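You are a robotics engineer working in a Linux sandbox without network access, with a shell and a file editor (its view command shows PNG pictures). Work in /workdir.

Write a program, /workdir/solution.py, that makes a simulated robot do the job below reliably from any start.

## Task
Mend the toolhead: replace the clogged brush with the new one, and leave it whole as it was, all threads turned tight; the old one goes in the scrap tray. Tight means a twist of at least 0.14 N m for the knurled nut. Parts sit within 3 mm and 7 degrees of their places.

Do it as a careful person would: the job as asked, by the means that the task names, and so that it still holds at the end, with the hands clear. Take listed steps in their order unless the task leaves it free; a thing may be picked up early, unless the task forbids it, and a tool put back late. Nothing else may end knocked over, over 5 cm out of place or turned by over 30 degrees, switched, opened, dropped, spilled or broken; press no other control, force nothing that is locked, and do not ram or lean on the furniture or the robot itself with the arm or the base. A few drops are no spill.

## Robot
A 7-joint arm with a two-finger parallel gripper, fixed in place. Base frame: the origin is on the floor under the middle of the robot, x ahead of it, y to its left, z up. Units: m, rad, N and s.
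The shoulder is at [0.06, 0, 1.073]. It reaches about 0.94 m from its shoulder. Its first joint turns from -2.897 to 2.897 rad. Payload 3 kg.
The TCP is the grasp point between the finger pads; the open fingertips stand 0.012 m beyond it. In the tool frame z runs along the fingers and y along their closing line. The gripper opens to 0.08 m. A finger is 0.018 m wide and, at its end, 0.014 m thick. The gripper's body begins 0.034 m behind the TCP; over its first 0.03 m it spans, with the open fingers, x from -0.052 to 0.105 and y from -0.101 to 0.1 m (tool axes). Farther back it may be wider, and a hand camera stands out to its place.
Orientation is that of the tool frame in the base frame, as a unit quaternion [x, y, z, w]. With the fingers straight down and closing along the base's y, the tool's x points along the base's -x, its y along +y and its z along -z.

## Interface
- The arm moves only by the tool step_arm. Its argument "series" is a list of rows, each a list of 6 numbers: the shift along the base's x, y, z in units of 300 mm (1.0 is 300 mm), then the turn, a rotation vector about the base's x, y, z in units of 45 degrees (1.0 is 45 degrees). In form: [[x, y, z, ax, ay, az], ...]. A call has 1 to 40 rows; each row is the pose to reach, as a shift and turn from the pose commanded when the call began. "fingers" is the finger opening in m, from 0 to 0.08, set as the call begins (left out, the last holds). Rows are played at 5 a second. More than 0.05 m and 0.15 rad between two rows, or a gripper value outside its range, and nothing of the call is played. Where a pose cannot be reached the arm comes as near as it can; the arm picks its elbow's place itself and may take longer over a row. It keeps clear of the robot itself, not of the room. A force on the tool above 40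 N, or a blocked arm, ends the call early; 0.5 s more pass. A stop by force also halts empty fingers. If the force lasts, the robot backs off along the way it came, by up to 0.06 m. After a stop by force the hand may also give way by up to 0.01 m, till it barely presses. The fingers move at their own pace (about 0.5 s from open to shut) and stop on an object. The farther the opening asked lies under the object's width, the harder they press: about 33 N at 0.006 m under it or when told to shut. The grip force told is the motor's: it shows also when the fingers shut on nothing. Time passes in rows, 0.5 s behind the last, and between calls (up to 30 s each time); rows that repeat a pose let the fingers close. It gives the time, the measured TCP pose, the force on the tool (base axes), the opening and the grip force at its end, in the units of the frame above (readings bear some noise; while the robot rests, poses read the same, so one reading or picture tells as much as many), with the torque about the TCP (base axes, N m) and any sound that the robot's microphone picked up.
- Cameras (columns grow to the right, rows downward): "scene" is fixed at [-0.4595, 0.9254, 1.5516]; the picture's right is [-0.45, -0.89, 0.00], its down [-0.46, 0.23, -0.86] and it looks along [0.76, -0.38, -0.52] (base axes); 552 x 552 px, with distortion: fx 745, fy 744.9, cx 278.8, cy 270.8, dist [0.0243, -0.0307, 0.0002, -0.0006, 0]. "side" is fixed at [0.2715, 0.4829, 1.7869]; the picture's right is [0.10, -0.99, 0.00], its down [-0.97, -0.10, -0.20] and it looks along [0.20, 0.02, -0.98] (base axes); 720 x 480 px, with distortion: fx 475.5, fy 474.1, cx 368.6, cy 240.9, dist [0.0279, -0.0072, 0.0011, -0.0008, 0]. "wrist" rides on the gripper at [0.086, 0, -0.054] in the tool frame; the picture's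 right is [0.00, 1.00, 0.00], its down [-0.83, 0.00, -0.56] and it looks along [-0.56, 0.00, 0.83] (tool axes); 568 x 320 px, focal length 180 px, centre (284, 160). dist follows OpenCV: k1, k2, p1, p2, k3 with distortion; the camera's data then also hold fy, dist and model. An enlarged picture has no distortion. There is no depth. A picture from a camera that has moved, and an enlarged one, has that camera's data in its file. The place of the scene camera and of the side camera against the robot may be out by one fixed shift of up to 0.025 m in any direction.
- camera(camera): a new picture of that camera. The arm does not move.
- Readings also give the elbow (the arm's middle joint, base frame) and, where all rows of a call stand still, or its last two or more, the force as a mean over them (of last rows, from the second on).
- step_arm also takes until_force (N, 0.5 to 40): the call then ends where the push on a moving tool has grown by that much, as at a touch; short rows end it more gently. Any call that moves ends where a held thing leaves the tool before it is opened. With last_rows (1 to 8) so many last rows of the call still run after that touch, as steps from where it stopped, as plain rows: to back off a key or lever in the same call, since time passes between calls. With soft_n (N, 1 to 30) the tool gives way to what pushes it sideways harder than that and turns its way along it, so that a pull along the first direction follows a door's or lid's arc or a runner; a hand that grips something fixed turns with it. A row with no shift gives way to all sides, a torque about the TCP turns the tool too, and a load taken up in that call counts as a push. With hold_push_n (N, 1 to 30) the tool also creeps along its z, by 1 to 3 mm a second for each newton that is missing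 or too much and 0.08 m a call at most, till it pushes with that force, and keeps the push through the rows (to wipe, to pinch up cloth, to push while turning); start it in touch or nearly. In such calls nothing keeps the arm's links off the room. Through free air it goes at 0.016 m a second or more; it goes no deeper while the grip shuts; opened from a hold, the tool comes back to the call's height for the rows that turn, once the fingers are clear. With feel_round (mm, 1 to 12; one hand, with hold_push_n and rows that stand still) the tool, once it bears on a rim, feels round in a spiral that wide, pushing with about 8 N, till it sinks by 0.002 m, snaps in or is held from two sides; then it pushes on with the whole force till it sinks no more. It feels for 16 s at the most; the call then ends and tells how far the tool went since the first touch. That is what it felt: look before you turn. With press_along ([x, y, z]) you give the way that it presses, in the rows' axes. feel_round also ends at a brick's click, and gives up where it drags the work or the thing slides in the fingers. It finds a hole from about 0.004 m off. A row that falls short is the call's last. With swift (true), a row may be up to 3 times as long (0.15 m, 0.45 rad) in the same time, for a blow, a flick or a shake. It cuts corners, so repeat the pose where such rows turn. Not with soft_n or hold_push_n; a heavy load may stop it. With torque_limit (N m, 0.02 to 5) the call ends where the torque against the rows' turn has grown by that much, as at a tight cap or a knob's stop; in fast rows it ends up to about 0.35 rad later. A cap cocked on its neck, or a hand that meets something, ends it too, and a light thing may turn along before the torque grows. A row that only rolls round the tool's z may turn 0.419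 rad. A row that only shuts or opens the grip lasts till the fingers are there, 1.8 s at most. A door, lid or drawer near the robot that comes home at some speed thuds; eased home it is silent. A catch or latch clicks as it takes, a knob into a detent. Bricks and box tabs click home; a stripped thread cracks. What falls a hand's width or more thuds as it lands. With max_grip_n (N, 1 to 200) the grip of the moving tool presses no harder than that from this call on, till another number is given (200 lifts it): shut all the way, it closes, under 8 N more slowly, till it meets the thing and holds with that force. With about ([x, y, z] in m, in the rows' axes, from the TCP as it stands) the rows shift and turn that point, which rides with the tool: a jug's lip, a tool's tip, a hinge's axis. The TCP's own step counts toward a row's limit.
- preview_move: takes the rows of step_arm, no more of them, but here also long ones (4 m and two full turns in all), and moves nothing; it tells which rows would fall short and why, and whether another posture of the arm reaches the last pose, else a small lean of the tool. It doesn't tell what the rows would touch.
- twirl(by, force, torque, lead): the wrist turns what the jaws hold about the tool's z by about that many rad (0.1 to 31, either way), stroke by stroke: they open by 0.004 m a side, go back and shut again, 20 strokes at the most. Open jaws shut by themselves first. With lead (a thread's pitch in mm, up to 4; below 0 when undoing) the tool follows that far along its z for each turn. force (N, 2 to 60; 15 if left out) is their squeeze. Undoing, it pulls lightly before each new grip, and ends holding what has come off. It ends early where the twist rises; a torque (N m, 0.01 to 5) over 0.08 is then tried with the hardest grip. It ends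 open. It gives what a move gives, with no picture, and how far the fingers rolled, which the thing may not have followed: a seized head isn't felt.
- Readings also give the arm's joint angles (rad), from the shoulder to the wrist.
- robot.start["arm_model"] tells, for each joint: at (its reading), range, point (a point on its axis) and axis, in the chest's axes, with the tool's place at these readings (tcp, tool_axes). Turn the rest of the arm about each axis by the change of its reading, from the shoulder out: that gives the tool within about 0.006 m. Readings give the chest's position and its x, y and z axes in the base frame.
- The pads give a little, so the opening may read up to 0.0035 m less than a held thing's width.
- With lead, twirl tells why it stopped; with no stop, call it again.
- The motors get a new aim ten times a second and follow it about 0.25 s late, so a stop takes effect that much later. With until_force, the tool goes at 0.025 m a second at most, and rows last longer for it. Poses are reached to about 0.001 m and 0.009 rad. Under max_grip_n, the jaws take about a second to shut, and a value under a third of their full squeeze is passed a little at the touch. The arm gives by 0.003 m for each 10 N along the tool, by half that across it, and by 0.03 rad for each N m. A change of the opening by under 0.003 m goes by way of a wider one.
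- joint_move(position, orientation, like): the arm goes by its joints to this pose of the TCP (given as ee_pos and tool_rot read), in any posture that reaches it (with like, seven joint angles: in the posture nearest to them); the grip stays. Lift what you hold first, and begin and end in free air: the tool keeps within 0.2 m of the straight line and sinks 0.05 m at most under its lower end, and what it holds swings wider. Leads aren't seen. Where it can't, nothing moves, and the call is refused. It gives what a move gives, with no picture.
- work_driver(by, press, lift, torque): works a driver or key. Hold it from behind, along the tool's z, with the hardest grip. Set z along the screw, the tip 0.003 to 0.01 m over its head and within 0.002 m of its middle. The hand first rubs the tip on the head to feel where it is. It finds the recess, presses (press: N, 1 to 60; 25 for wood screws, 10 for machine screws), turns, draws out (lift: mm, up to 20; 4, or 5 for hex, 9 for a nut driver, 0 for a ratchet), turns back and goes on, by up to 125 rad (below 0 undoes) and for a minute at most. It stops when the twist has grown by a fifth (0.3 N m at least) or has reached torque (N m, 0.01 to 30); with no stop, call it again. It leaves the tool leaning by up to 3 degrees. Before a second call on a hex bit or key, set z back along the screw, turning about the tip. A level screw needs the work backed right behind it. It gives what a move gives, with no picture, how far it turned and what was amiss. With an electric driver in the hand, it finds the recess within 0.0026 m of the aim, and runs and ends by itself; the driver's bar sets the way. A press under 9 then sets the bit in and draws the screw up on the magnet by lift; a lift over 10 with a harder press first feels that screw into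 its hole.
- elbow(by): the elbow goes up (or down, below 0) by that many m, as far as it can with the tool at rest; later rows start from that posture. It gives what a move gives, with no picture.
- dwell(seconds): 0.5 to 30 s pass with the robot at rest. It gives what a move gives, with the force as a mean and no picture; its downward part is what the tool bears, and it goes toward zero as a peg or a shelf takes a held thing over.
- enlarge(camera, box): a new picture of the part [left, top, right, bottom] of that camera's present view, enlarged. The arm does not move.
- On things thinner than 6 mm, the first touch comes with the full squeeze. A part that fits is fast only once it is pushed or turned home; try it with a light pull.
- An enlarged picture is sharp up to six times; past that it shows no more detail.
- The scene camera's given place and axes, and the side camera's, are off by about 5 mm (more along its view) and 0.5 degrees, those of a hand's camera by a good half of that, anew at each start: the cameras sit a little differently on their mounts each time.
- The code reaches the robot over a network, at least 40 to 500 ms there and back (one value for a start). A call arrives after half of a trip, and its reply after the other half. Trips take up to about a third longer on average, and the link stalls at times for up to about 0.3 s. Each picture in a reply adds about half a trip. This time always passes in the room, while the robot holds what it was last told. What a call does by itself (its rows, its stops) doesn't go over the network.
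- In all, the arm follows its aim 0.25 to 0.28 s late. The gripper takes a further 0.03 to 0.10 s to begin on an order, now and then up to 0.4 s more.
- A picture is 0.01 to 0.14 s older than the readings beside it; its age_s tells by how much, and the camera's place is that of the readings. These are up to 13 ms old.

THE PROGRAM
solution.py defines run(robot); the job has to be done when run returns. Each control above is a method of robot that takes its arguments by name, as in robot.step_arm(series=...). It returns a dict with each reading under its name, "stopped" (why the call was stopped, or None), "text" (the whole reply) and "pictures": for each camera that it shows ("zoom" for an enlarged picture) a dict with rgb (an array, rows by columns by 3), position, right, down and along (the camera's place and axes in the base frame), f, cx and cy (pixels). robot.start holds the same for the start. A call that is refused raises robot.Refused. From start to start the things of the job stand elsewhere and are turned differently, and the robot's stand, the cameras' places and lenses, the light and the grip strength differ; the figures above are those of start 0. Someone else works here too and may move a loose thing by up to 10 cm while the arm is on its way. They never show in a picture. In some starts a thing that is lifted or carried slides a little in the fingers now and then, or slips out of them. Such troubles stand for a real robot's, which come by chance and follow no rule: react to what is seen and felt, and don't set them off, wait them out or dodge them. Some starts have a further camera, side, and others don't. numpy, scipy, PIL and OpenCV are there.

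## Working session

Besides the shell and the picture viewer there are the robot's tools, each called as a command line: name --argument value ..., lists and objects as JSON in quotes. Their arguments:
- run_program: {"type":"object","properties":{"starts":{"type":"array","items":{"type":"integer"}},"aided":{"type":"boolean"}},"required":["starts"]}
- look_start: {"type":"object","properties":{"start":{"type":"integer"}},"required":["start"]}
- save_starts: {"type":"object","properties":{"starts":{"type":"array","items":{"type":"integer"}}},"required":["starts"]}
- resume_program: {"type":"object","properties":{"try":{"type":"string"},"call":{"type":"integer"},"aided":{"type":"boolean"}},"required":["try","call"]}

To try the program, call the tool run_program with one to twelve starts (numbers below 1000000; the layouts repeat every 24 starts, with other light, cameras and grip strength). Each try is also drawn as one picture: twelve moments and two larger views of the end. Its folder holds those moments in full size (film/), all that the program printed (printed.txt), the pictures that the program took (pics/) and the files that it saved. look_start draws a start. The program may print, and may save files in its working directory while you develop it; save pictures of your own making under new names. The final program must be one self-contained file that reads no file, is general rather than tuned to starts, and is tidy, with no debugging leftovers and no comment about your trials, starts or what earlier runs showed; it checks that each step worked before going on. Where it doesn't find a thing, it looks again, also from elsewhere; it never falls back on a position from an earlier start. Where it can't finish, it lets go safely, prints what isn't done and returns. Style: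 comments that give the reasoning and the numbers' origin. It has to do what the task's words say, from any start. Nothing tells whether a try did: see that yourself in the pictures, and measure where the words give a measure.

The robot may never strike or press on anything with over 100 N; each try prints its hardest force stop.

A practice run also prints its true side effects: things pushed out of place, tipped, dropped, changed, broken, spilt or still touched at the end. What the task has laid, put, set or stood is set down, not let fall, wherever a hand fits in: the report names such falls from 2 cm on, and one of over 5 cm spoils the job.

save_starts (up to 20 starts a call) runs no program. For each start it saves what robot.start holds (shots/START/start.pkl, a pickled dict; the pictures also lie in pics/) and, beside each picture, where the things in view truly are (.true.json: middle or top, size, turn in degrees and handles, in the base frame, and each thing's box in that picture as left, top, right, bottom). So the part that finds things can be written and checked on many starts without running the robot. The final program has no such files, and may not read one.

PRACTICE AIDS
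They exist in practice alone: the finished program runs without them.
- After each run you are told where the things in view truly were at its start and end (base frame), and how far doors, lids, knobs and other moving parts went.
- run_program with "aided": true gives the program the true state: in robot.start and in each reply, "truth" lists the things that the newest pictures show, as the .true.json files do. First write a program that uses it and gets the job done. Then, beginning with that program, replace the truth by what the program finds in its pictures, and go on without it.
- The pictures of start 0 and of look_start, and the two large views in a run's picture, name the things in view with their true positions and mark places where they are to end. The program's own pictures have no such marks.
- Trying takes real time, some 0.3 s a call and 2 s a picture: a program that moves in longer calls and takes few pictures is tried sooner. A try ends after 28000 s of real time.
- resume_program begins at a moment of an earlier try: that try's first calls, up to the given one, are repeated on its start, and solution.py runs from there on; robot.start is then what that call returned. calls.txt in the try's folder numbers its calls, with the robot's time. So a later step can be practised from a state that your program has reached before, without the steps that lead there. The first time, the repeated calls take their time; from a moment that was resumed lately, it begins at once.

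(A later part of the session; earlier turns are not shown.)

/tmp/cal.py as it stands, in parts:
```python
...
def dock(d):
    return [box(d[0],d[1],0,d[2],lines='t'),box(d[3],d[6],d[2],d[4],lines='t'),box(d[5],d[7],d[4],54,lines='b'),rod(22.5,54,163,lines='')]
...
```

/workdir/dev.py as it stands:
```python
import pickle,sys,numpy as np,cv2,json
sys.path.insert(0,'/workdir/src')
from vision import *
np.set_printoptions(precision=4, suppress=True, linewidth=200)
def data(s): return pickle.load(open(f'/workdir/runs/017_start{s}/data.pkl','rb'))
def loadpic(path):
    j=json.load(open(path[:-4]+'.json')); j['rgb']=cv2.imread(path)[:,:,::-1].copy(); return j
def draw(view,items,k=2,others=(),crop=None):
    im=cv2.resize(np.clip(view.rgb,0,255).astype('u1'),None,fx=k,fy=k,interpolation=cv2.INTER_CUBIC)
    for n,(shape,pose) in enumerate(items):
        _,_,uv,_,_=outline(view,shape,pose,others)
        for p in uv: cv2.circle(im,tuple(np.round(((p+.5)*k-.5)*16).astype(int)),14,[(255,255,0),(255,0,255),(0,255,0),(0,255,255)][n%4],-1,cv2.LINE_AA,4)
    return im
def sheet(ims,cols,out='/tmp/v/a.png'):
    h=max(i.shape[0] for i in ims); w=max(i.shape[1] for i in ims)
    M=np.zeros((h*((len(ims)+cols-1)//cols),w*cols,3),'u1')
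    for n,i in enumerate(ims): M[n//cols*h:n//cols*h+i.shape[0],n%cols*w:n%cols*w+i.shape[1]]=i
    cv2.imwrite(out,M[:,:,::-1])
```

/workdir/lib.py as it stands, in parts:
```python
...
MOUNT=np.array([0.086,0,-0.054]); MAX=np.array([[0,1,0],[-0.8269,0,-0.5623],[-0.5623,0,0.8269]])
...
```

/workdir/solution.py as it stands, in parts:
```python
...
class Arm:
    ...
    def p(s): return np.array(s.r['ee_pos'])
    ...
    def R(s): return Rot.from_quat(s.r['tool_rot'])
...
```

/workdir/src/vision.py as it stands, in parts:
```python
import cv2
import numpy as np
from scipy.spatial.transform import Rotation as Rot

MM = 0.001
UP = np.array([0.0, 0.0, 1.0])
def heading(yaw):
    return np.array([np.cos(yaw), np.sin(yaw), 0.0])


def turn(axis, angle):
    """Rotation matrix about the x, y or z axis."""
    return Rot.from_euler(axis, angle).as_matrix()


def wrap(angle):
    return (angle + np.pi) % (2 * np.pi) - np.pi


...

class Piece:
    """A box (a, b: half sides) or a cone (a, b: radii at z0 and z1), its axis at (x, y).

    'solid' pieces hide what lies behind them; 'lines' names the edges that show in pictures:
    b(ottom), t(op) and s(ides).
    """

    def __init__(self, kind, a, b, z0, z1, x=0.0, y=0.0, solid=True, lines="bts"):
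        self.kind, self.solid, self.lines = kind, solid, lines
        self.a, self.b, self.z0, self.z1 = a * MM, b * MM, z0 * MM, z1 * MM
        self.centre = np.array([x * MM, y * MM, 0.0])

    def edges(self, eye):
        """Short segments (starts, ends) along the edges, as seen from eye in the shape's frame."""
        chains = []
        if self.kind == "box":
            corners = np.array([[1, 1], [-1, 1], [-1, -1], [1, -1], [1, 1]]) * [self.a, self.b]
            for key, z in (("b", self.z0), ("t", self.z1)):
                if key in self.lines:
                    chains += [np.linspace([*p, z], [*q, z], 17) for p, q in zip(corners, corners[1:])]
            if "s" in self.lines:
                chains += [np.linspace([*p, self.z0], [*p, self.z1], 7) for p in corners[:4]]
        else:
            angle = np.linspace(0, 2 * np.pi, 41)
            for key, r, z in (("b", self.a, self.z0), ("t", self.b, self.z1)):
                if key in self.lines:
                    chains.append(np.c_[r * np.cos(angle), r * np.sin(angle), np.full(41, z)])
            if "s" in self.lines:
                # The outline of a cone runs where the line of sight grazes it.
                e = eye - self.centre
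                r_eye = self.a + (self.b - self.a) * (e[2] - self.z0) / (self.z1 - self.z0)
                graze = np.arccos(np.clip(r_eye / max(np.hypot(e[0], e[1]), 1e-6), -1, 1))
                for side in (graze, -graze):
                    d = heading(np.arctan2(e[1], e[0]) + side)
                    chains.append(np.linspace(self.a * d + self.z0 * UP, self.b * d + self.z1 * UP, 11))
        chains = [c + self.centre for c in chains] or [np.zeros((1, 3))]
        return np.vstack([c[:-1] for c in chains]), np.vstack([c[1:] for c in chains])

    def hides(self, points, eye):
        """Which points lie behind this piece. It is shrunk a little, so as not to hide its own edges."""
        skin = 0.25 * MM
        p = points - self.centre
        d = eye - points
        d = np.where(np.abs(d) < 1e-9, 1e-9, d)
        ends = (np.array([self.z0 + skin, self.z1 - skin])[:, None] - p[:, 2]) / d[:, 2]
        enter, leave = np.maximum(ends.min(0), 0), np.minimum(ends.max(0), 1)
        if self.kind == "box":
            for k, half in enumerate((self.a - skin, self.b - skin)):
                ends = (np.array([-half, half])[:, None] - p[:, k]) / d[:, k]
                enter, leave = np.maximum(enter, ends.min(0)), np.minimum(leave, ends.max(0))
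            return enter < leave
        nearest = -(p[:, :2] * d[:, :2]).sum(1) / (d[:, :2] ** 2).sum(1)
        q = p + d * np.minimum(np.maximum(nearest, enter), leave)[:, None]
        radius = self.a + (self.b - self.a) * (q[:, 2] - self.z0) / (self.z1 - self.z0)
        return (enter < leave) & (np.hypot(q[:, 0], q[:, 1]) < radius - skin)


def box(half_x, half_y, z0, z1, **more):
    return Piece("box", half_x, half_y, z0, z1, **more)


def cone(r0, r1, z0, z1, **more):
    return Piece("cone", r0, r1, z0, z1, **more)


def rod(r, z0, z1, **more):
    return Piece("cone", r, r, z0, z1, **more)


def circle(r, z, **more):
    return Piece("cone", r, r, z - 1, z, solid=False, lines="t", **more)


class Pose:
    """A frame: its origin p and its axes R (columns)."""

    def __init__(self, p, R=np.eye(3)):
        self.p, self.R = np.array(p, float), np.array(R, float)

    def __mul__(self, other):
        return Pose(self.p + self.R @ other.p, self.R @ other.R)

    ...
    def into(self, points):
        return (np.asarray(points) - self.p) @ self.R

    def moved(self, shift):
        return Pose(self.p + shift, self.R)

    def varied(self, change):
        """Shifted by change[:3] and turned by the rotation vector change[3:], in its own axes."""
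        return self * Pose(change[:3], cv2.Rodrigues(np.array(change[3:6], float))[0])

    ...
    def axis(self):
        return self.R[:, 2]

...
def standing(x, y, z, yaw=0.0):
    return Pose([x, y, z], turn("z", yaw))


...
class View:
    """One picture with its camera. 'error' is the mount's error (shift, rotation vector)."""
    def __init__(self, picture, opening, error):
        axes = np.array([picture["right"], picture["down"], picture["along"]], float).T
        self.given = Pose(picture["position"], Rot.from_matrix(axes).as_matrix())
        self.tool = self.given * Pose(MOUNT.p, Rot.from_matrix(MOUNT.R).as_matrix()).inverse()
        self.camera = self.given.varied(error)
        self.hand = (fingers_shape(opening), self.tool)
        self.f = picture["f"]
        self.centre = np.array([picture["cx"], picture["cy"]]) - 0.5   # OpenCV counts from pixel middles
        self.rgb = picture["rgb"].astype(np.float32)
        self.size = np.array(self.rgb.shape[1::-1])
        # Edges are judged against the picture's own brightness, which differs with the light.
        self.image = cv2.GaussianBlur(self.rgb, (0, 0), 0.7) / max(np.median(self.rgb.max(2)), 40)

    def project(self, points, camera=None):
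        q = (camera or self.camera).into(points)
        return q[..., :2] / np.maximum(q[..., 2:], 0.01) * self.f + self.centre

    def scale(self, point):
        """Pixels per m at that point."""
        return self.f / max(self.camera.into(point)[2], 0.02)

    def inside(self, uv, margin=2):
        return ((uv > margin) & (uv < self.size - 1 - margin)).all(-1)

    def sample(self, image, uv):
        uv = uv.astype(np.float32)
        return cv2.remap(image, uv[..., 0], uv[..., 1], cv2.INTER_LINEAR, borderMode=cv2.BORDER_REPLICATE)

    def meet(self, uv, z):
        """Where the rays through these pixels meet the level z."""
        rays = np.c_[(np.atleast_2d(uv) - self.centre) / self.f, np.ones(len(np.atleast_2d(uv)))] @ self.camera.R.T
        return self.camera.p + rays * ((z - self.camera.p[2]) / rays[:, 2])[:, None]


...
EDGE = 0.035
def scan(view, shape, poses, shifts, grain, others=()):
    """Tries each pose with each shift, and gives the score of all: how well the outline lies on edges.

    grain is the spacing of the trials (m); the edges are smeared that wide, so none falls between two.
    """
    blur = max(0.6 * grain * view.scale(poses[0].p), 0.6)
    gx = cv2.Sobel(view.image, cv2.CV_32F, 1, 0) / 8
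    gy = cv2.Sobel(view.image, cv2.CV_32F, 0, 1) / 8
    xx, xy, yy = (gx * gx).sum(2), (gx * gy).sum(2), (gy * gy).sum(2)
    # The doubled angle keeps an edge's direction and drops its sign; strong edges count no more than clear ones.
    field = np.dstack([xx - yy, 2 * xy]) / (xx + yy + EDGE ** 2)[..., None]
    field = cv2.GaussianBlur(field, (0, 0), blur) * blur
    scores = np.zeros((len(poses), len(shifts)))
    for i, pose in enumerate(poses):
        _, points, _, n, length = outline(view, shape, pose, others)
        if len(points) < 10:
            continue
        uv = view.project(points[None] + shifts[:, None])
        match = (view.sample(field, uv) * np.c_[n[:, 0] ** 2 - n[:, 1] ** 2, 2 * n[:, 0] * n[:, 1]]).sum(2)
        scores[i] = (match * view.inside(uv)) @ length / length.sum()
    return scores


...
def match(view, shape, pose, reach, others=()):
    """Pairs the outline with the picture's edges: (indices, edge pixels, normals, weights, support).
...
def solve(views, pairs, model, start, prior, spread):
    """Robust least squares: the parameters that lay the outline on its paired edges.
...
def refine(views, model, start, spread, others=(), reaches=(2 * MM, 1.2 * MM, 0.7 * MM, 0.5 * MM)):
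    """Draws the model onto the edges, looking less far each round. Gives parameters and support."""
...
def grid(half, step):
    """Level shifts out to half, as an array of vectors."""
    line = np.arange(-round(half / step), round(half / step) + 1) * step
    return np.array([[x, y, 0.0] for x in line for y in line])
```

```bash
cd /workdir
python - <<'E'
import re
s=open('/workdir/src/vision.py').read()
s=s.replace('''    def __init__(self, kind, a, b, z0, z1, x=0.0, y=0.0, solid=True, lines="bts"):
        self.kind, self.solid, self.lines = kind, solid, lines
        self.a, self.b, self.z0, self.z1 = a * MM, b * MM, z0 * MM, z1 * MM
''','''    def __init__(self, kind, a, b, z0, z1, x=0.0, y=0.0, bore=0.0, solid=True, lines="bts"):
        self.kind, self.solid, self.lines = kind, solid, lines
        self.a, self.b, self.z0, self.z1, self.bore = a * MM, b * MM, z0 * MM, z1 * MM, bore * MM
''')
s=s.replace('''        nearest = -(p[:, :2] * d[:, :2]).sum(1) / (d[:, :2] ** 2).sum(1)
        q = p + d * np.minimum(np.maximum(nearest, enter), leave)[:, None]
        radius = self.a + (self.b - self.a) * (q[:, 2] - self.z0) / (self.z1 - self.z0)
        return (enter < leave) & (np.hypot(q[:, 0], q[:, 1]) < radius - skin)
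''','''        nearest = np.minimum(np.maximum(-(p * d)[:, :2].sum(1) / (d * d)[:, :2].sum(1), enter), leave)
        off_axis = [np.linalg.norm((p + d * t[:, None])[:, :2], axis=1) for t in (nearest, enter, leave)]
        radius = self.a + (self.b - self.a) * (p[:, 2] + d[:, 2] * nearest - self.z0) / (self.z1 - self.z0)
        return (enter < leave) & (off_axis[0] < radius - skin) & (np.maximum(*off_axis[1:]) > self.bore + skin)
''')
s=s.replace('''class Pose:''','''def raised(shape, height):
    """The shape, that many mm up its axis."""
    pieces = [copy.copy(piece) for piece in shape]
    for piece in pieces:
        piece.z0, piece.z1 = piece.z0 + height * MM, piece.z1 + height * MM
    return pieces


def rims(shape, pose):
    """Points round the foot and the top of each piece of a shape: one array a piece."""
    return [pose.out(np.vstack([piece.rim(piece.z0, piece.a), piece.rim(piece.z1, piece.b)])) for piece in shape]


class Pose:''')
old=s[s.index('    def edges(self, eye):'):s.index('            if "s" in self.lines:\n                # The outline')]
new='''    def rim(self, z, radius):
        """A closed chain of points round the piece at height z."""
        flat = SQUARE * [self.a, self.b] if self.kind == "box" else ROUND * radius
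        return np.c_[flat, np.full(len(flat), z)] + self.centre

    def edges(self, eye):
        """Short segments (starts, ends) along the edges, as seen from eye in the shape's frame."""
        foot, top = self.rim(self.z0, self.a), self.rim(self.z1, self.b)
        chains = [chain for key, chain in (("b", foot), ("t", top)) if key in self.lines]
        if "s" in self.lines and self.kind == "box":
            chains += [foot[k] + ALONG * (top[k] - foot[k]) for k in range(0, 64, 16)]
        elif "s" in self.lines:
            # The outline of a cone runs where the line of sight grazes it.
            e = eye - self.centre
            r_eye = self.a + (self.b - self.a) * (e[2] - self.z0) / (self.z1 - self.z0)
            graze = np.arccos(np.clip(r_eye / max(np.hypot(e[0], e[1]), 1e-6), -1, 1))
            for side in (graze, -graze):
                d = heading(np.arctan2(e[1], e[0]) + side)
                low, high = self.a * d + self.z0 * UP, self.b * d + self.z1 * UP
                chains.append(self.centre + low + ALONG * (high - low))
        chains = chains or [np.zeros((1, 3))]
        return np.vstack([c[:-1] for c in chains]), np.vstack([c[1:] for c in chains])

'''
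s=s[:s.index('    def edges(self, eye):')]+new+s[s.index('    def hides(self, points, eye):'):]
s=s.replace('''class Piece:''','''SQUARE = np.column_stack([np.interp(np.arange(65) / 16, range(5), c) for c in ([1, -1, -1, 1, 1], [1, 1, -1, -1, 1])])
ROUND = np.array([heading(a)[:2] for a in np.linspace(0, 2 * np.pi, 41)])
ALONG = np.linspace(0, 1, 11)[:, None]


class Piece:''')
s=s.replace("import cv2\n","import copy\n\nimport cv2\n",1)
s=s.replace('''        self.image = cv2.GaussianBlur(self.rgb, (0, 0), 0.7) / max(np.median(self.rgb.max(2)), 40)
''','''        self.image = cv2.GaussianBlur(self.rgb, (0, 0), 0.7) / max(np.median(self.rgb.max(2)), 40)
        self.fields = {}
''')
s=s.replace('''    def meet(self, uv, z):''','''    def uncovered(self, bodies):
        """A picture that is 0 where the hand or these bodies are, and 1 elsewhere."""
        mask = np.ones(self.rgb.shape[:2], np.float32)
        for shape, pose in [self.hand, *bodies]:
            for points in rims(shape, pose):
                corners = np.clip(self.project(points), -3000, 3000).round().astype(np.int32)
                cv2.fillConvexPoly(mask, cv2.convexHull(corners), 0)
        return mask

    def field(self, blur):
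        """The edges, smeared by blur pixels. The doubled angle keeps their direction and drops their sign."""
        blur = 1.3 ** np.round(np.log(max(blur, 0.6)) / np.log(1.3))
        if blur not in self.fields:
            gx = cv2.Sobel(self.image, cv2.CV_32F, 1, 0) / 8
            gy = cv2.Sobel(self.image, cv2.CV_32F, 0, 1) / 8
            xx, xy, yy = (gx * gx).sum(2), (gx * gy).sum(2), (gy * gy).sum(2)
            field = np.dstack([xx - yy, 2 * xy]) / (xx + yy + EDGE ** 2)[..., None]
            self.fields[blur] = cv2.GaussianBlur(field, (0, 0), blur) * np.float32(blur)
        return self.fields[blur]

    def meet(self, uv, z):''')
old=s[s.index('    blur = max(0.6 * grain'):s.index('    scores = np.zeros((len(poses)')]
s=s.replace(old,'    field = view.field(0.6 * grain * view.scale(poses[0].p))\n')
open('/workdir/src/vision.py','w').write(s)
E
cat > src/shapes.py <<'E'


# ---------------------------------------------------------------------------------------------
# The things of the job. Sizes in mm, as measured on the parts; z = 0 is each one's foot.
# ---------------------------------------------------------------------------------------------

# The dock's plate and pocket, and the toolhead's black cube where it leaves the pocket.
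DOCK = [box(55, 36.1, 0, 3, lines="t"), box(32, 32.1, 3, 25, lines="t"), box(22.5, 22.5, 25, 54, lines="b"),
        rod(19, 54, 62, lines=""), rod(11.7, 62, 78, lines="")]
CAP = [rod(22, 0, 109, solid=False), circle(19.6, 0)]
NUT = [rod(16.2, 0, 43.2, bore=6.5), circle(6.0, 43.6)]
# The rubber buffer with the brass sleeve on it.
RINGS = [rod(10.5, 0, 12, bore=5.2), rod(10.5, 12, 23.4, bore=5.2, lines="ts"),
         circle(5.2, 0.5), circle(5.2, 12), circle(5.2, 23.3)]
BRUSH = [cone(1.7, 3.3, 0, 48, lines="bs"), rod(9.4, 48, 58), rod(4.1, 58, 73, lines="s"),
         cone(4.1, 3.5, 73, 88, lines="s"), cone(3.5, 2.8, 88, 110, lines="s"),
         rod(3.0, 110, 117, lines="s"), cone(3.0, 1.0, 117, 123.5, lines="ts")]
BLOCK = [box(65, 25, 0, 52)]
TRAY = [box(90, 55, 0, 30, lines="t")]

SHAPES = {"dock": DOCK, "cap": CAP, "nut": NUT, "rings": RINGS, "old brush": BRUSH, "new brush": BRUSH,
          "block": BLOCK, "tray": TRAY}
# Height of each part's foot over the table in the whole toolhead.
SEAT = {"old brush": 30 * MM, "new brush": 30 * MM, "rings": 88 * MM, "nut": 72 * MM, "cap": 54 * MM}
RINGS_ON_BRUSH = 58 * MM     # the top of a brush's collar
BLOCK_HOLE = 35 * MM         # each of the block's two holes, from its middle
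BLOCK_SEAT = 4 * MM          # the foot of a brush that stands in the block


def top_of(shape):
    return max(piece.z1 for piece in shape)


def ramp(value, none, full):
    return np.clip((value - none) / (full - none), 0, 1)


def colour(rgb, name):
    """How much each pixel has this colour (0 to 1). Ratios of channels hardly change with the light.

    Green against red is about 0.23 on the table, 0 on metal, -0.1 on wood and -0.48 on the tray;
    green against blue is about 0 on the table, 0.15 on wood and under -0.2 on the nut.
    """
    r, g, b = np.moveaxis(rgb + 4, -1, 0)
    green, yellow = (g - r) / (g + r), (g - b) / (g + b)
    if name == "table":
        return ramp(green, 0.05, 0.11) * ramp(yellow, -0.2, -0.14)
    if name == "metal":
        return ramp(np.abs(green), 0.09, 0.05) * ramp(yellow, 0.09, 0.05)
    if name == "wood":
        return ramp(green, -0.35, -0.27) * ramp(yellow - green, 0.04, 0.12) * ramp(yellow, 0.02, 0.07)
    if name == "red":
        return ramp(green, -0.15, -0.3)
    if name == "blue":
        return ramp(yellow, -0.1, -0.2)
    return ramp(green, 0.2, 0.13) * ramp(green, -0.2, -0.1)      # the clear cap pales the table behind it


def spread_over(xs, ys, zs):
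    return np.array([[x, y, z] for x in xs for y in ys for z in zs], float) * MM


# For the things that are searched for: their colour, and points of them that show it.
LOOKS = {"dock": ("metal", spread_over((-48, -38, 38, 48), (-28, 0, 28), (3,))),
         "tray": ("red", spread_over((-75, -25, 25, 75), (-40, 0, 40), (28,))),
         "block": ("wood", spread_over((-55, -18, 0, 18, 55), (-17, 17), (52,))),
         "nut": ("blue", spread_over((-8, 8), (-8, 8), (15, 28, 40))),
         "cap": ("pale", spread_over((-9, 9), (-9, 9), (15, 55, 95)))}
OBLONG = ("dock", "tray", "block")


def search(views, name, spots, grain=4 * MM):
    """Looks for a thing standing at any of the spots. Gives the best pose and its score (about 1 if clear)."""
    shape, (tint, marks) = SHAPES[name], LOOKS[name]
    yaws = np.radians(np.arange(0, 180, 7.5)) if name in OBLONG else [0.0]
    masks = [view.uncovered([]) for view in views]
    paints = [colour(view.rgb, tint) * mask for view, mask in zip(views, masks)]

    def painted(points):
        """The share of the points (last axis but one) that show the colour, and the share that is in view."""
        uvs = [view.project(points) for view in views]
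        seen, hits = (np.array([(view.sample(image, uv) * view.inside(uv)).mean(-1)
                                for view, image, uv in zip(views, images, uvs)]) for images in (masks, paints))
        return hits.sum(0) / np.maximum(seen.sum(0), 0.6), seen

    best = (0.0, None)
    # The outline depends on the line of sight, so it is made anew for each 6 cm tile.
    tiles = np.floor(spots[:, :2] / 0.06) @ [1, 1000]
    for tile in np.unique(tiles):
        near = spots[tiles == tile]
        for yaw in yaws:
            share, seen = painted(near[:, None] + marks @ turn("z", yaw).T)
            keep = share > 0.6
            if not keep.any():
                continue
            pose = standing(*near[keep].mean(0), yaw)
            edges = np.array([scan(view, shape, [pose], near[keep] - pose.p, grain)[0] for view in views])
            score = share[keep] * (edges * seen[:, keep]).sum(0) / np.maximum(seen[:, keep].sum(0), 0.6)
            if score.max() > best[0]:
                best = (score.max(), standing(*near[keep][score.argmax()], yaw))
    return best[1], best[0]


def fit_standing(views, shape, pose, within, oblong=False, others=()):
    """The exact place of an upright thing that stands within that distance of pose. Gives pose and support."""
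    grain = max(within / 8, 0.7 * MM)
    shifts = grid(within, grain)
    poses = [standing(*pose.p, pose.yaw + k * 0.03) for k in (range(-3, 4) if oblong else [0])]
    scores = sum(scan(view, shape, poses, shifts, grain, others) for view in views)
    i, j = np.unravel_index(scores.argmax(), scores.shape)

    def model(x):
        return shape, standing(*x), None

    x, support = refine(views, model, [*(pose.p + shifts[j]), poses[i].yaw],
                        [3 * MM, 3 * MM, 0.05 * MM, 0.05 if oblong else 1e-6], others)
    return standing(*x), support


def fit_held(view, shape, held):
    """How a part lies in the fingers, given how it last lay (tool frame). Gives that and the support.

    The pads fix it across their closing line; it can only slide along them and swing between them.
    """
    def placed(x):
        return Pose(x[:3], cv2.Rodrigues(np.array([x[4], x[3], 0.0]))[0]) * held

    steps = np.arange(-12, 12.1) * MM
    shifts = np.array([[x, 0, z] for x in steps for z in steps])
    swings = np.arange(-0.4, 0.41, 0.025)
    scores = scan(view, shape, [view.tool * placed([0, 0, 0, s, 0]) for s in swings], shifts @ view.tool.R.T, MM)
    # Of two like fits the nearer one is likelier.
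    scores *= 1 - 0.3 * np.abs(swings)[:, None] - 8 * np.linalg.norm(shifts, axis=1)
    i, j = np.unravel_index(scores.argmax(), scores.shape)
    x, support = refine([view], lambda x: (shape, view.tool * placed(x), None), [*shifts[j], swings[i], 0],
                        [1 * MM, 0.3 * MM, 1 * MM, 0.02, 0.005], reaches=(1.2 * MM, 0.8 * MM, 0.5 * MM))
    return placed(x), support


def calibrate(views, dock):
    """The dock's pose and the wrist camera's mount error, from views of the dock from all round.

    A mount error turns with the hand and the dock does not, so the two can be told apart.
    """
    shape = DOCK + raised([rod(22.5, 0, 109, lines="")], SEAT["cap"] / MM)
    pairs, good = [], []
    for view in views:
        pose, _ = fit_standing([view], shape, dock, 14 * MM, oblong=True)
        x, support = refine([view], lambda x: (shape, standing(*x), None), [*pose.p, pose.yaw], [5 * MM] * 3 + [0.05])
        if support > 0.5:
            pairs.append(match(view, shape, standing(*x), MM))
            good.append(view)
    if len(good) < 4:
        return dock, np.zeros(6), 0.0

    def model(x):
        return shape, standing(*x[:4]), x[4:]

    # The camera sits about 3 mm and 0.3 degrees off its given place.
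    start, spread = np.r_[dock.p, dock.yaw, np.zeros(6)], np.r_[[0.02] * 3, 0.1, [4 * MM] * 3, [0.007] * 3]
    x, support = refine(good, model, solve(good, pairs, model, start, start, spread), spread)
    return standing(*x[:4]), x[4:], support


class Table:
    """A map of the table from wide pictures: its height, where it is bare, and where something tall stands."""

    CELL = 5 * MM

    def __init__(self, views, shoulder):
        self.views, self.foot = views, shoulder[:2]
        line = np.arange(-1.2, 1.2, self.CELL)
        self.corner = self.foot - 1.2
        self.xy = np.dstack(np.meshgrid(line, line, indexing="ij")) + self.foot
        # Only at the table's true height do the pictures, laid flat, agree on where it shows.
        levels = np.arange(shoulder[2] - 0.5, shoulder[2] - 0.2, 0.01)
        self.z = max(levels, key=self.agreement)
        self.update([])

    def laid_flat(self, z, bodies=(), step=1):
        """For each picture and cell: whether the cell is in plain view, and whether it shows bare table."""
        xy = self.xy[::step, ::step]
        points = np.dstack([xy, np.full(xy.shape[:2], z)])
        seen, bare = [], []
        for view in self.views:
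            uv = view.project(points)
            clear = cv2.erode(view.uncovered(bodies), np.ones((5, 5)))
            seen.append(view.inside(uv) & (view.camera.into(points)[..., 2] > 0.05) & (view.sample(clear, uv) > 0.5))
            bare.append(seen[-1] & (view.sample(colour(view.rgb, "table"), uv) > 0.5))
        return np.array(seen), np.array(bare)

    def agreement(self, z):
        seen, bare = self.laid_flat(z, step=2)
        shared = (seen.sum(0) > 1) & bare.any(0)
        return (bare.sum(0) == seen.sum(0))[shared].sum() / (shared.sum() + 100)

    def update(self, bodies):
        """Redraws the map, given the things that are known."""
        def hull(cells):
            outline_ = cv2.convexHull(np.array(cells, np.int32)[:, ::-1])
            return cv2.fillConvexPoly(np.zeros(self.xy.shape[:2], np.uint8), outline_, 1) > 0

        in_frame, bare = self.laid_flat(self.z)
        seen = self.laid_flat(self.z, bodies)[0]
        bare = ndimage.binary_closing(bare.any(0), iterations=2)     # closes over flecks of paint
        labels, count = ndimage.label(bare)
        if count == 0:
            raise Trouble("the table is not in view")
        self.bare = labels == np.bincount(labels[bare]).argmax()
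        cells = np.argwhere(self.bare)
        self.top = hull(cells)
        # Between the robot and the table is free air. All else that is not explained counts as tall.
        air = hull([*cells, (self.foot - self.corner) / self.CELL]) & ~self.top
        explained = self.bare | ndimage.binary_dilation(air, iterations=4) | (in_frame.any(0) & ~seen.any(0))
        tall = ndimage.binary_opening(~explained, iterations=3)
        distance = ndimage.distance_transform_edt
        self.to_tall = (distance(~tall) - distance(tall)) * self.CELL
        self.to_clutter = distance(self.bare) * self.CELL
        self.to_edge = distance(self.top) * self.CELL

    def at(self, layer, points):
        cells = np.clip(((np.asarray(points)[..., :2] - self.corner) / self.CELL).round(), 0, len(layer) - 1).astype(int)
        return layer[cells[..., 0], cells[..., 1]]

    def spots(self, where):
        return np.c_[self.xy[where], np.full(where.sum(), self.z)]
E
sed -i 's/^from scipy.spatial.transform/from scipy import ndimage\nfrom scipy.spatial.transform/' src/vision.py
cat >> dev.py <<'E'
exec(open('/workdir/src/shapes.py').read())
E
cat > /tmp/sv.py <<'E'
import sys,time; sys.path.insert(0,'/workdir')
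from dev import *
ims=[]
for s in range(12):
    D=data(s); V=[View(p,0.08,np.zeros(6)) for p in D['survey']]; T=D['truth']; t0=time.time()
    tb=Table(V,np.array([.06,0,1.073])); t1=time.time()
    nb=np.array(T['new brush']['centre']); y=np.radians(T['new brush']['yaw'])
    tru={'dock':(T['storage cap']['centre'],-45),'tray':(T['scrap tray'].get('centre',T['scrap tray'].get('top')),T['scrap tray']['yaw']),'block':(nb-.035*heading(y),np.degrees(y))}
    spots=tb.spots(tb.top&ndimage.binary_dilation(~tb.bare,iterations=2)&ndimage.binary_dilation(tb.bare,iterations=16))
    out=f'{s} z{tb.z:.3f} n{len(spots)}'; bodies=[]
    for n in OBLONG:
        P,sc=search(V,n,spots,5*MM); P,sup=fit_standing(V,SHAPES[n],P,8*MM,True)
        out+=f' | {n} {sc:.2f} {sup:.2f} {((P.p-tru[n][0])[:2]*1e3).round()} {(np.degrees(P.yaw)-tru[n][1]+90)%180-90:.0f}'
        bodies.append((SHAPES[n],P))
        if n=='dock': bodies.append((CAP,P.moved(SEAT['cap']*UP))); dock=P
    tb.update(bodies); t2=time.time()
    VV=[View(p,0.08,np.zeros(6)) for p in D['cal']]
    d,e,sup=calibrate(VV,dock)
    print(out,'| cal',((d.p-[*tru['dock'][0][:2],.74])*1e3).round(1),round(sup,2),'t %.1f %.1f %.1f'%(t1-t0,t2-t1,time.time()-t2))
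    im=np.dstack([(tb.to_tall<0)*255,tb.bare*160,tb.top*100]).astype('u1')[200:,200:][::-1,::-1]; ims.append(im)
sheet(ims,6)
E
python /tmp/sv.py
```

```text
0 z0.743 n6724 | dock 0.69 0.94 [ 1. -2.] 0 | tray 0.76 0.68 [-4. -3.] 0 | block 0.94 0.89 [ 2. -2.] -0 | cal [-0.2  0.6  0. ] 0.96 t 1.5 13.4 1.0
1 z0.753 n5425 | dock 0.53 0.80 [-1. -6.] 0 | tray 0.75 0.69 [-12.  -0.] -0 | block 0.58 0.61 [ 3. -7.] -1 | cal [ 0.9  0.4 -0.8] 0.93 t 1.1 9.3 1.0
2 z0.753 n5941 | dock 0.58 0.64 [-3. -4.] 0 | tray 0.93 0.64 [-9.  1.] -0 | block 0.64 0.56 [-5. -8.] 1 | cal [ 1.  -0.1  0.2] 0.95 t 1.2 10.7 1.0
3 z0.743 n6167 | dock 0.62 0.87 [-4.  1.] 0 | tray 1.06 0.80 [-8.  5.] 0 | block 0.64 0.90 [-5.  0.] 0 | cal [0.2 0.1 0.3] 0.98 t 1.2 9.9 1.0
4 z0.743 n5703 | dock 0.49 0.82 [ 2. -2.] 1 | tray 0.80 0.77 [-2. -5.] 1 | block 0.64 0.96 [ 1. -1.] -0 | cal [-0.1  0.8  1.2] 0.88 t 1.1 9.1 1.0
5 z0.743 n6475 | dock 0.51 0.84 [-4. -6.] 0 | tray 0.77 0.68 [-12.  -3.] 2 | block 0.49 0.69 [ -5. -10.] -1 | cal [ 0.4 -1.   0.5] 0.94 t 1.1 11.2 1.0
6 z0.743 n5849 | dock 0.58 0.84 [-4. -0.] -0 | tray 0.75 0.71 [-8.  5.] 0 | block 0.69 0.89 [-3. -2.] 0 | cal [1.1 0.6 0.5] 0.89 t 1.2 8.9 1.0
7 z0.733 n6326 | dock 0.56 0.77 [2. 3.] -1 | tray 0.76 0.76 [2. 6.] -1 | block 0.64 0.84 [3. 4.] 0 | cal [-0.4  0.1 -0.5] 0.9 t 1.2 10.6 0.9
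8 z0.753 n6259 | dock 0.63 0.67 [ 3. -7.] -0 | tray 0.69 0.46 [ -9. -10.] -0 | block 0.59 0.59 [  7. -17.] -1 | cal [-0.5 -0.8 -0.5] 0.96 t 1.0 10.3 1.0
9 z0.743 n6825 | dock 0.62 0.79 [-3. -6.] -0 | tray 0.79 0.69 [-12.  -1.] 1 | block 0.64 0.80 [-2. -9.] 0 | cal [ 0.4  1.1 -1.4] 0.93 t 1.2 11.8 1.0
10 z0.743 n6644 | dock 0.60 0.94 [-4.  1.] 0 | tray 0.71 0.72 [-10.   4.] 0 | block 0.75 0.95 [-5. -2.] 0 | cal [ 0.1 -0.2  0.6] 0.99 t 1.2 11.3 0.9
11 z0.733 n5787 | dock 0.62 0.91 [3. 3.] 0 | tray 0.79 0.87 [2. 2.] 2 | block 0.69 0.92 [2. 3.] -0 | cal [ 0.7 -0.3 -0.7] 0.97 t 1.1 8.9 0.9
```

View /tmp/v/a.png

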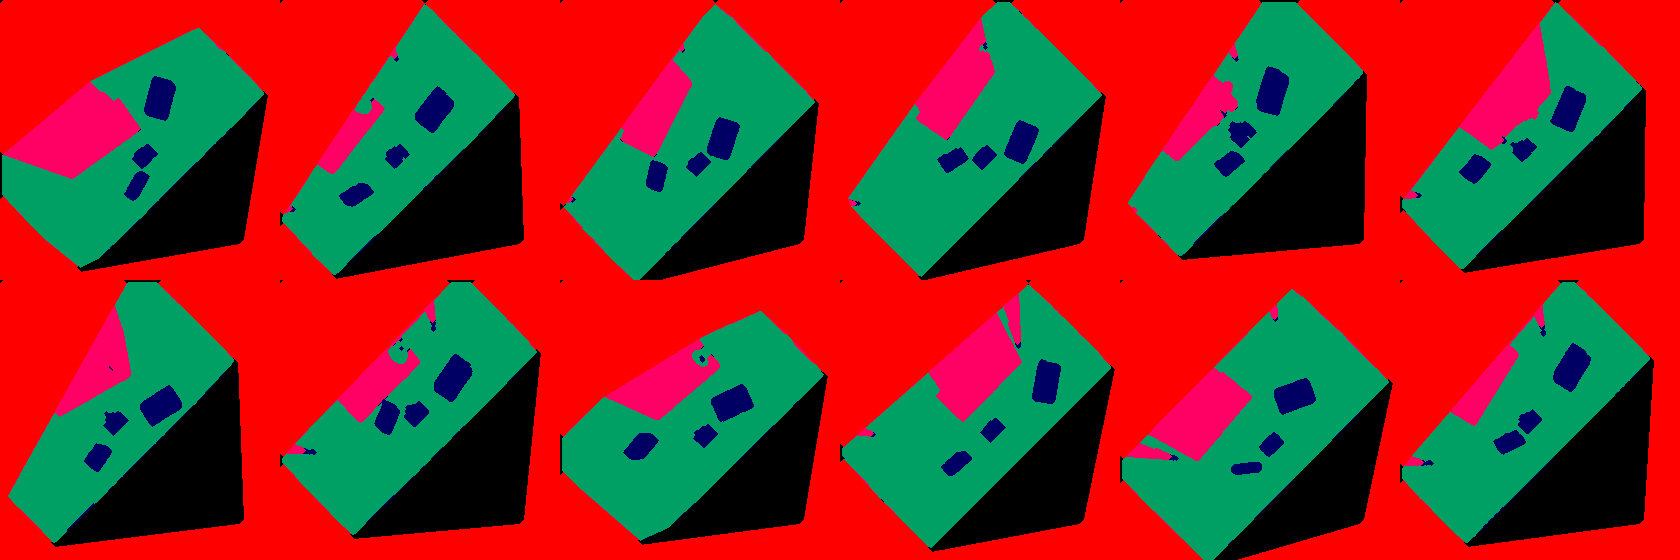

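```bash
cd /workdir; python - <<'E'
s=open('/workdir/src/shapes.py').read()
s=s.replace('''        bare = ndimage.binary_closing(bare.any(0), iterations=2)     # closes over flecks of paint
''','''        # Closing bridges flecks of paint on the table; opening cuts off bluish print on other things.
        bare = ndimage.binary_opening(ndimage.binary_closing(bare.any(0), iterations=1), iterations=3)
''')
open('/workdir/src/shapes.py','w').write(s)
E
cat > src/arm.py <<'E'


# ---------------------------------------------------------------------------------------------
# The arm. A stance is [x, y, z, yaw, tilt]: the TCP, the way the wrist camera looks, and how far
# the hand leans that way (camera on top). The fingers' closing line always stays level.
# ---------------------------------------------------------------------------------------------

class Trouble(Exception):
    """A step did not come out as it should."""


class Slipped(Trouble):
    """The part has left the fingers."""


FINGERS_DOWN = np.diag([-1.0, 1.0, -1.0])


def stance(point, yaw, tilt):
    return np.r_[point, yaw, tilt]


def tool_at(s):
    return Pose(s[:3], turn("z", s[3]) @ turn("y", s[4]) @ FINGERS_DOWN)


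def at_height(s, z):
    return np.r_[s[:2], z, s[3:]]


class Arm:
    # From the arm model: the wrist's centre lies 0.207 m behind the TCP and 0.088 m toward the shoulder,
    # and upper arm and forearm span 0.72 m. The last joint leaves this range of yaw about the arm's bearing.
    WRIST_BACK, WRIST_ASIDE, SPAN = 0.207, 0.088, 0.715
    YAWS = np.radians(np.arange(-95, 186, 10))

    def __init__(self, robot):
        self.robot = robot
        self.shoulder = np.add(robot.start["chest position"], robot.start["arm_model"]["joints"][0]["point"])
        self.error = np.zeros(6)      # of the wrist camera's mount
        self.carrying = False
        self.read(robot.start)

    def read(self, reply):
        self.reply = reply
        self.pose = Pose(reply["ee_pos"], Rot.from_quat(reply["tool_rot"]).as_matrix())
        self.opening = reply["grip_width"]
        closing, along = self.pose.R[:, 1], self.pose.R[:, 2]
        # The last joint tells which of the yaws, a full turn apart, the wrist is wound to.
        wound = self.bearing(self.pose.p) - reply["joint angles"][6]
        yaw = wound + wrap(np.arctan2(-closing[0], closing[1]) - wound)
        self.stance = stance(self.pose.p, yaw, np.arctan2(-along @ heading(yaw), -along[2]))
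        return reply

    def bearing(self, point):
        return np.arctan2(point[1] - self.shoulder[1], point[0] - self.shoulder[0])

    def wrist(self, s):
        along = tool_at(s).axis
        out = s[:3] - self.WRIST_BACK * along - self.shoulder
        aside = out - along * (out @ along)
        return self.shoulder + out - self.WRIST_ASIDE * aside / np.linalg.norm(aside)

    def slack(self, s):
        """How much farther the arm could stretch at this stance."""
        return self.SPAN - np.linalg.norm(self.wrist(s) - self.shoulder)

    def play(self, rows, **options):
        """Plays rows of (shift, rotation vector) in m and rad. Tells whether it ended at a touch."""
        series = (np.array(rows, float) / ([0.3] * 3 + [np.pi / 4] * 3)).tolist()
        reply = self.read(self.robot.step_arm(series=series, **options))
        stopped = reply["stopped"] or ""
        if self.carrying and ("left" in stopped or self.opening < 2 * MM):
            raise Slipped(stopped or "the fingers are empty")
        if any(key.startswith("out of reach") for key in reply):
            raise Trouble("a pose is out of reach")
        if stopped and not options.keys() & {"until_force", "torque_limit"}:
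            raise Trouble(stopped)
        return bool(stopped)

    def way_to(self, s):
        """The row that leads from the measured pose to this stance."""
        return np.r_[s[:3] - self.pose.p, Rot.from_matrix(tool_at(s).R @ self.pose.R.T).as_rotvec()]

    def move(self, goal, pace=0.03):
        """Goes straight to a stance, easing in and out, at pace m a row or less."""
        start = self.stance
        # A row's turn is a rotation vector from the call's start, so one call turns 2.4 rad at most.
        legs = int(np.hypot(*(goal - start)[3:]) // 2.4) + 1
        for leg in range(1, legs + 1):
            here, there = self.stance, start + (goal - start) * leg / legs
            need = max(np.linalg.norm((there - here)[:3]) / pace, np.hypot(*(there - here)[3:]) / 0.14)
            n = min(int(1.6 * need) + 1, 40)
            self.play([self.way_to(here + (there - here) * (1 - np.cos(np.pi * k / n)) / 2) for k in range(1, n + 1)])

    def settle(self, goal):
        """Goes to a stance and takes out the last millimetre. The joints stick, so full corrections overshoot."""
        if np.linalg.norm(goal[:3] - self.pose.p) > 4 * MM or np.abs(goal - self.stance)[3:].max() > 0.02:
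            self.move(goal, pace=0.015)
        for _ in range(5):
            way = self.way_to(goal)
            if np.linalg.norm(way[:3]) < 0.5 * MM and np.linalg.norm(way[3:]) < 0.006:
                break
            self.play([0.7 * way])

    def slide(self, goal, force=3.0, stride=8 * MM):
        """Goes up or down the plumb line through goal, in strides that each steer back onto the line.

        Tells whether it met something on the way. A stop counts only if the next stride gets no farther.
        """
        met = None
        while abs(goal[2] - self.pose.p[2]) > 0.7 * MM:
            rest = goal[2] - self.pose.p[2]
            way = 0.5 * self.way_to(goal)
            way[2] = rest / np.ceil(abs(rest) / stride)
            n = int(abs(way[2]) / 0.02) + 1
            if self.play([way * k / n for k in range(1, n + 1)], until_force=force):
                if met is not None and abs(self.pose.p[2] - met) < 1.2 * MM:
                    return True
                met = self.pose.p[2]
            elif abs(rest) <= stride:
                break
        return False

    def fingers(self, opening):
        self.carrying = False
        self.play([np.zeros(6)] * 2, fingers=opening)

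    def load(self):
        """The upward force on the tool, as a mean over a second and a half."""
        reply = self.read(self.robot.dwell(seconds=1.5))
        return reply.get("mean force", reply["ft_force"])[2]

    def view(self, points=None):
        """A picture from the wrist camera: the whole frame, or enlarged to hold these points."""
        if points is None:
            return View(self.robot.camera(camera="wrist")["pictures"]["wrist"], self.opening, self.error)
        q = (self.pose * MOUNT).varied(self.error).into(points)
        size = np.array([568, 320])
        uv = np.clip(180 * q[:, :2] / np.maximum(q[:, 2:], 0.01) + size / 2, 0, size)
        # Past six times an enlarged picture shows no more.
        half = size / 2 * np.clip(((np.ptp(uv, axis=0) + 16) / size).max(), 1 / 6, 1)
        middle = np.clip((uv.min(0) + uv.max(0)) / 2, half, size - half)
        frame = [int(round(v)) for v in (*(middle - half), *(middle + half))]
        return View(self.robot.enlarge(camera="wrist", box=frame)["pictures"]["zoom"], self.opening, self.error)


# Points on the hand (tool frame): the given envelope of its body, the open fingers, and the wrist behind.
HAND = np.vstack([spread_over(np.linspace(-52, 105, 10), np.linspace(-101, 101, 13), (-34,)),
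                  spread_over((-52, 105), np.linspace(-101, 101, 13), (-55, -75)),
                  spread_over((-9, 9), (-45, -20, 20, 45), (12, -10)),
                  *[np.c_[0.06 * ROUND[::3], np.full(14, z)] for z in np.arange(-0.1, -0.27, -0.03)]])
E
python - <<'E'
import pickle
d=pickle.load(open('/workdir/shots/0/start.pkl','rb')); print(d['arm_model'])
E
grep -h "twirl\|dwell" -r /workdir/runs/01[34]_start2/calls.txt | head -5; grep -h "rolled\|turned" /workdir/runs/013_start2/printed.txt | cut -c1-400 | head
```

```text
{'at': [0.30683, -0.33615, 0.00262, 2.49146, 0.00052, 0.98681, 0.30962], 'range': [[-2.86234, 2.86234], [-1.72788, 1.72788], [-2.86234, 2.86234], [0.10472, 3.03687], [-2.86234, 2.86234], [-0.57596, 3.12414], [-3.64774, 2.07694]], 'point': [[0.06, 0.0, 0.0], [0.06, 0.0, 0.0], [-0.0394, -0.0315, 0.2983], [0.0348, -0.0078, 0.3255], [0.3833, 0.1035, 0.1824], [0.3833, 0.1035, 0.1824], [0.467, 0.1302, 0.0753]], 'axis': [[0.0, 0.0, 1.0], [-0.302, 0.9533, 0.0], [-0.3144, -0.0996, 0.944], [-0.3044, 0.9526, -0.0009], [0.7945, 0.2534, -0.5519], [-0.3041, 0.9526, -0.0004], [-0.0005, -0.0006, -1.0]], 'slides': [False, False, False, False, False, False, False], 'tcp': [0.467, 0.1301, -0.0247], 'tool_axes': [[-1.0, 0.0005, 0.0005], [0.0005, 1.0, -0.0006], [-0.0005, -0.0006, -1.0]]}
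48 108.4 s twirl
49 167.6 s twirl
211 419.9 s twirl
212 468.2 s twirl
48 108.4 s twirl
twirl t 419.9 p [0.4384, 0.5089, 0.8653] e [0. 0. 0.] [0. 0. 0.] F [-0.07, 0.03, -0.08] T [-0.01, 0.02, -0.01] w 0.0484 0.1  {'fingers rolled': 12.008, 'strokes': 5}
twirl t 468.2 p [0.4383, 0.5094, 0.8633] e [0. 0. 0.] [0. 0. 0.] F [0.02, -0.01, 0.11] T [0.03, -0.01, -0.01] w 0.049 0.0 the twist at the wrist rose to the torque asked for {'fingers rolled': 9.739, 'strokes': 5}
```

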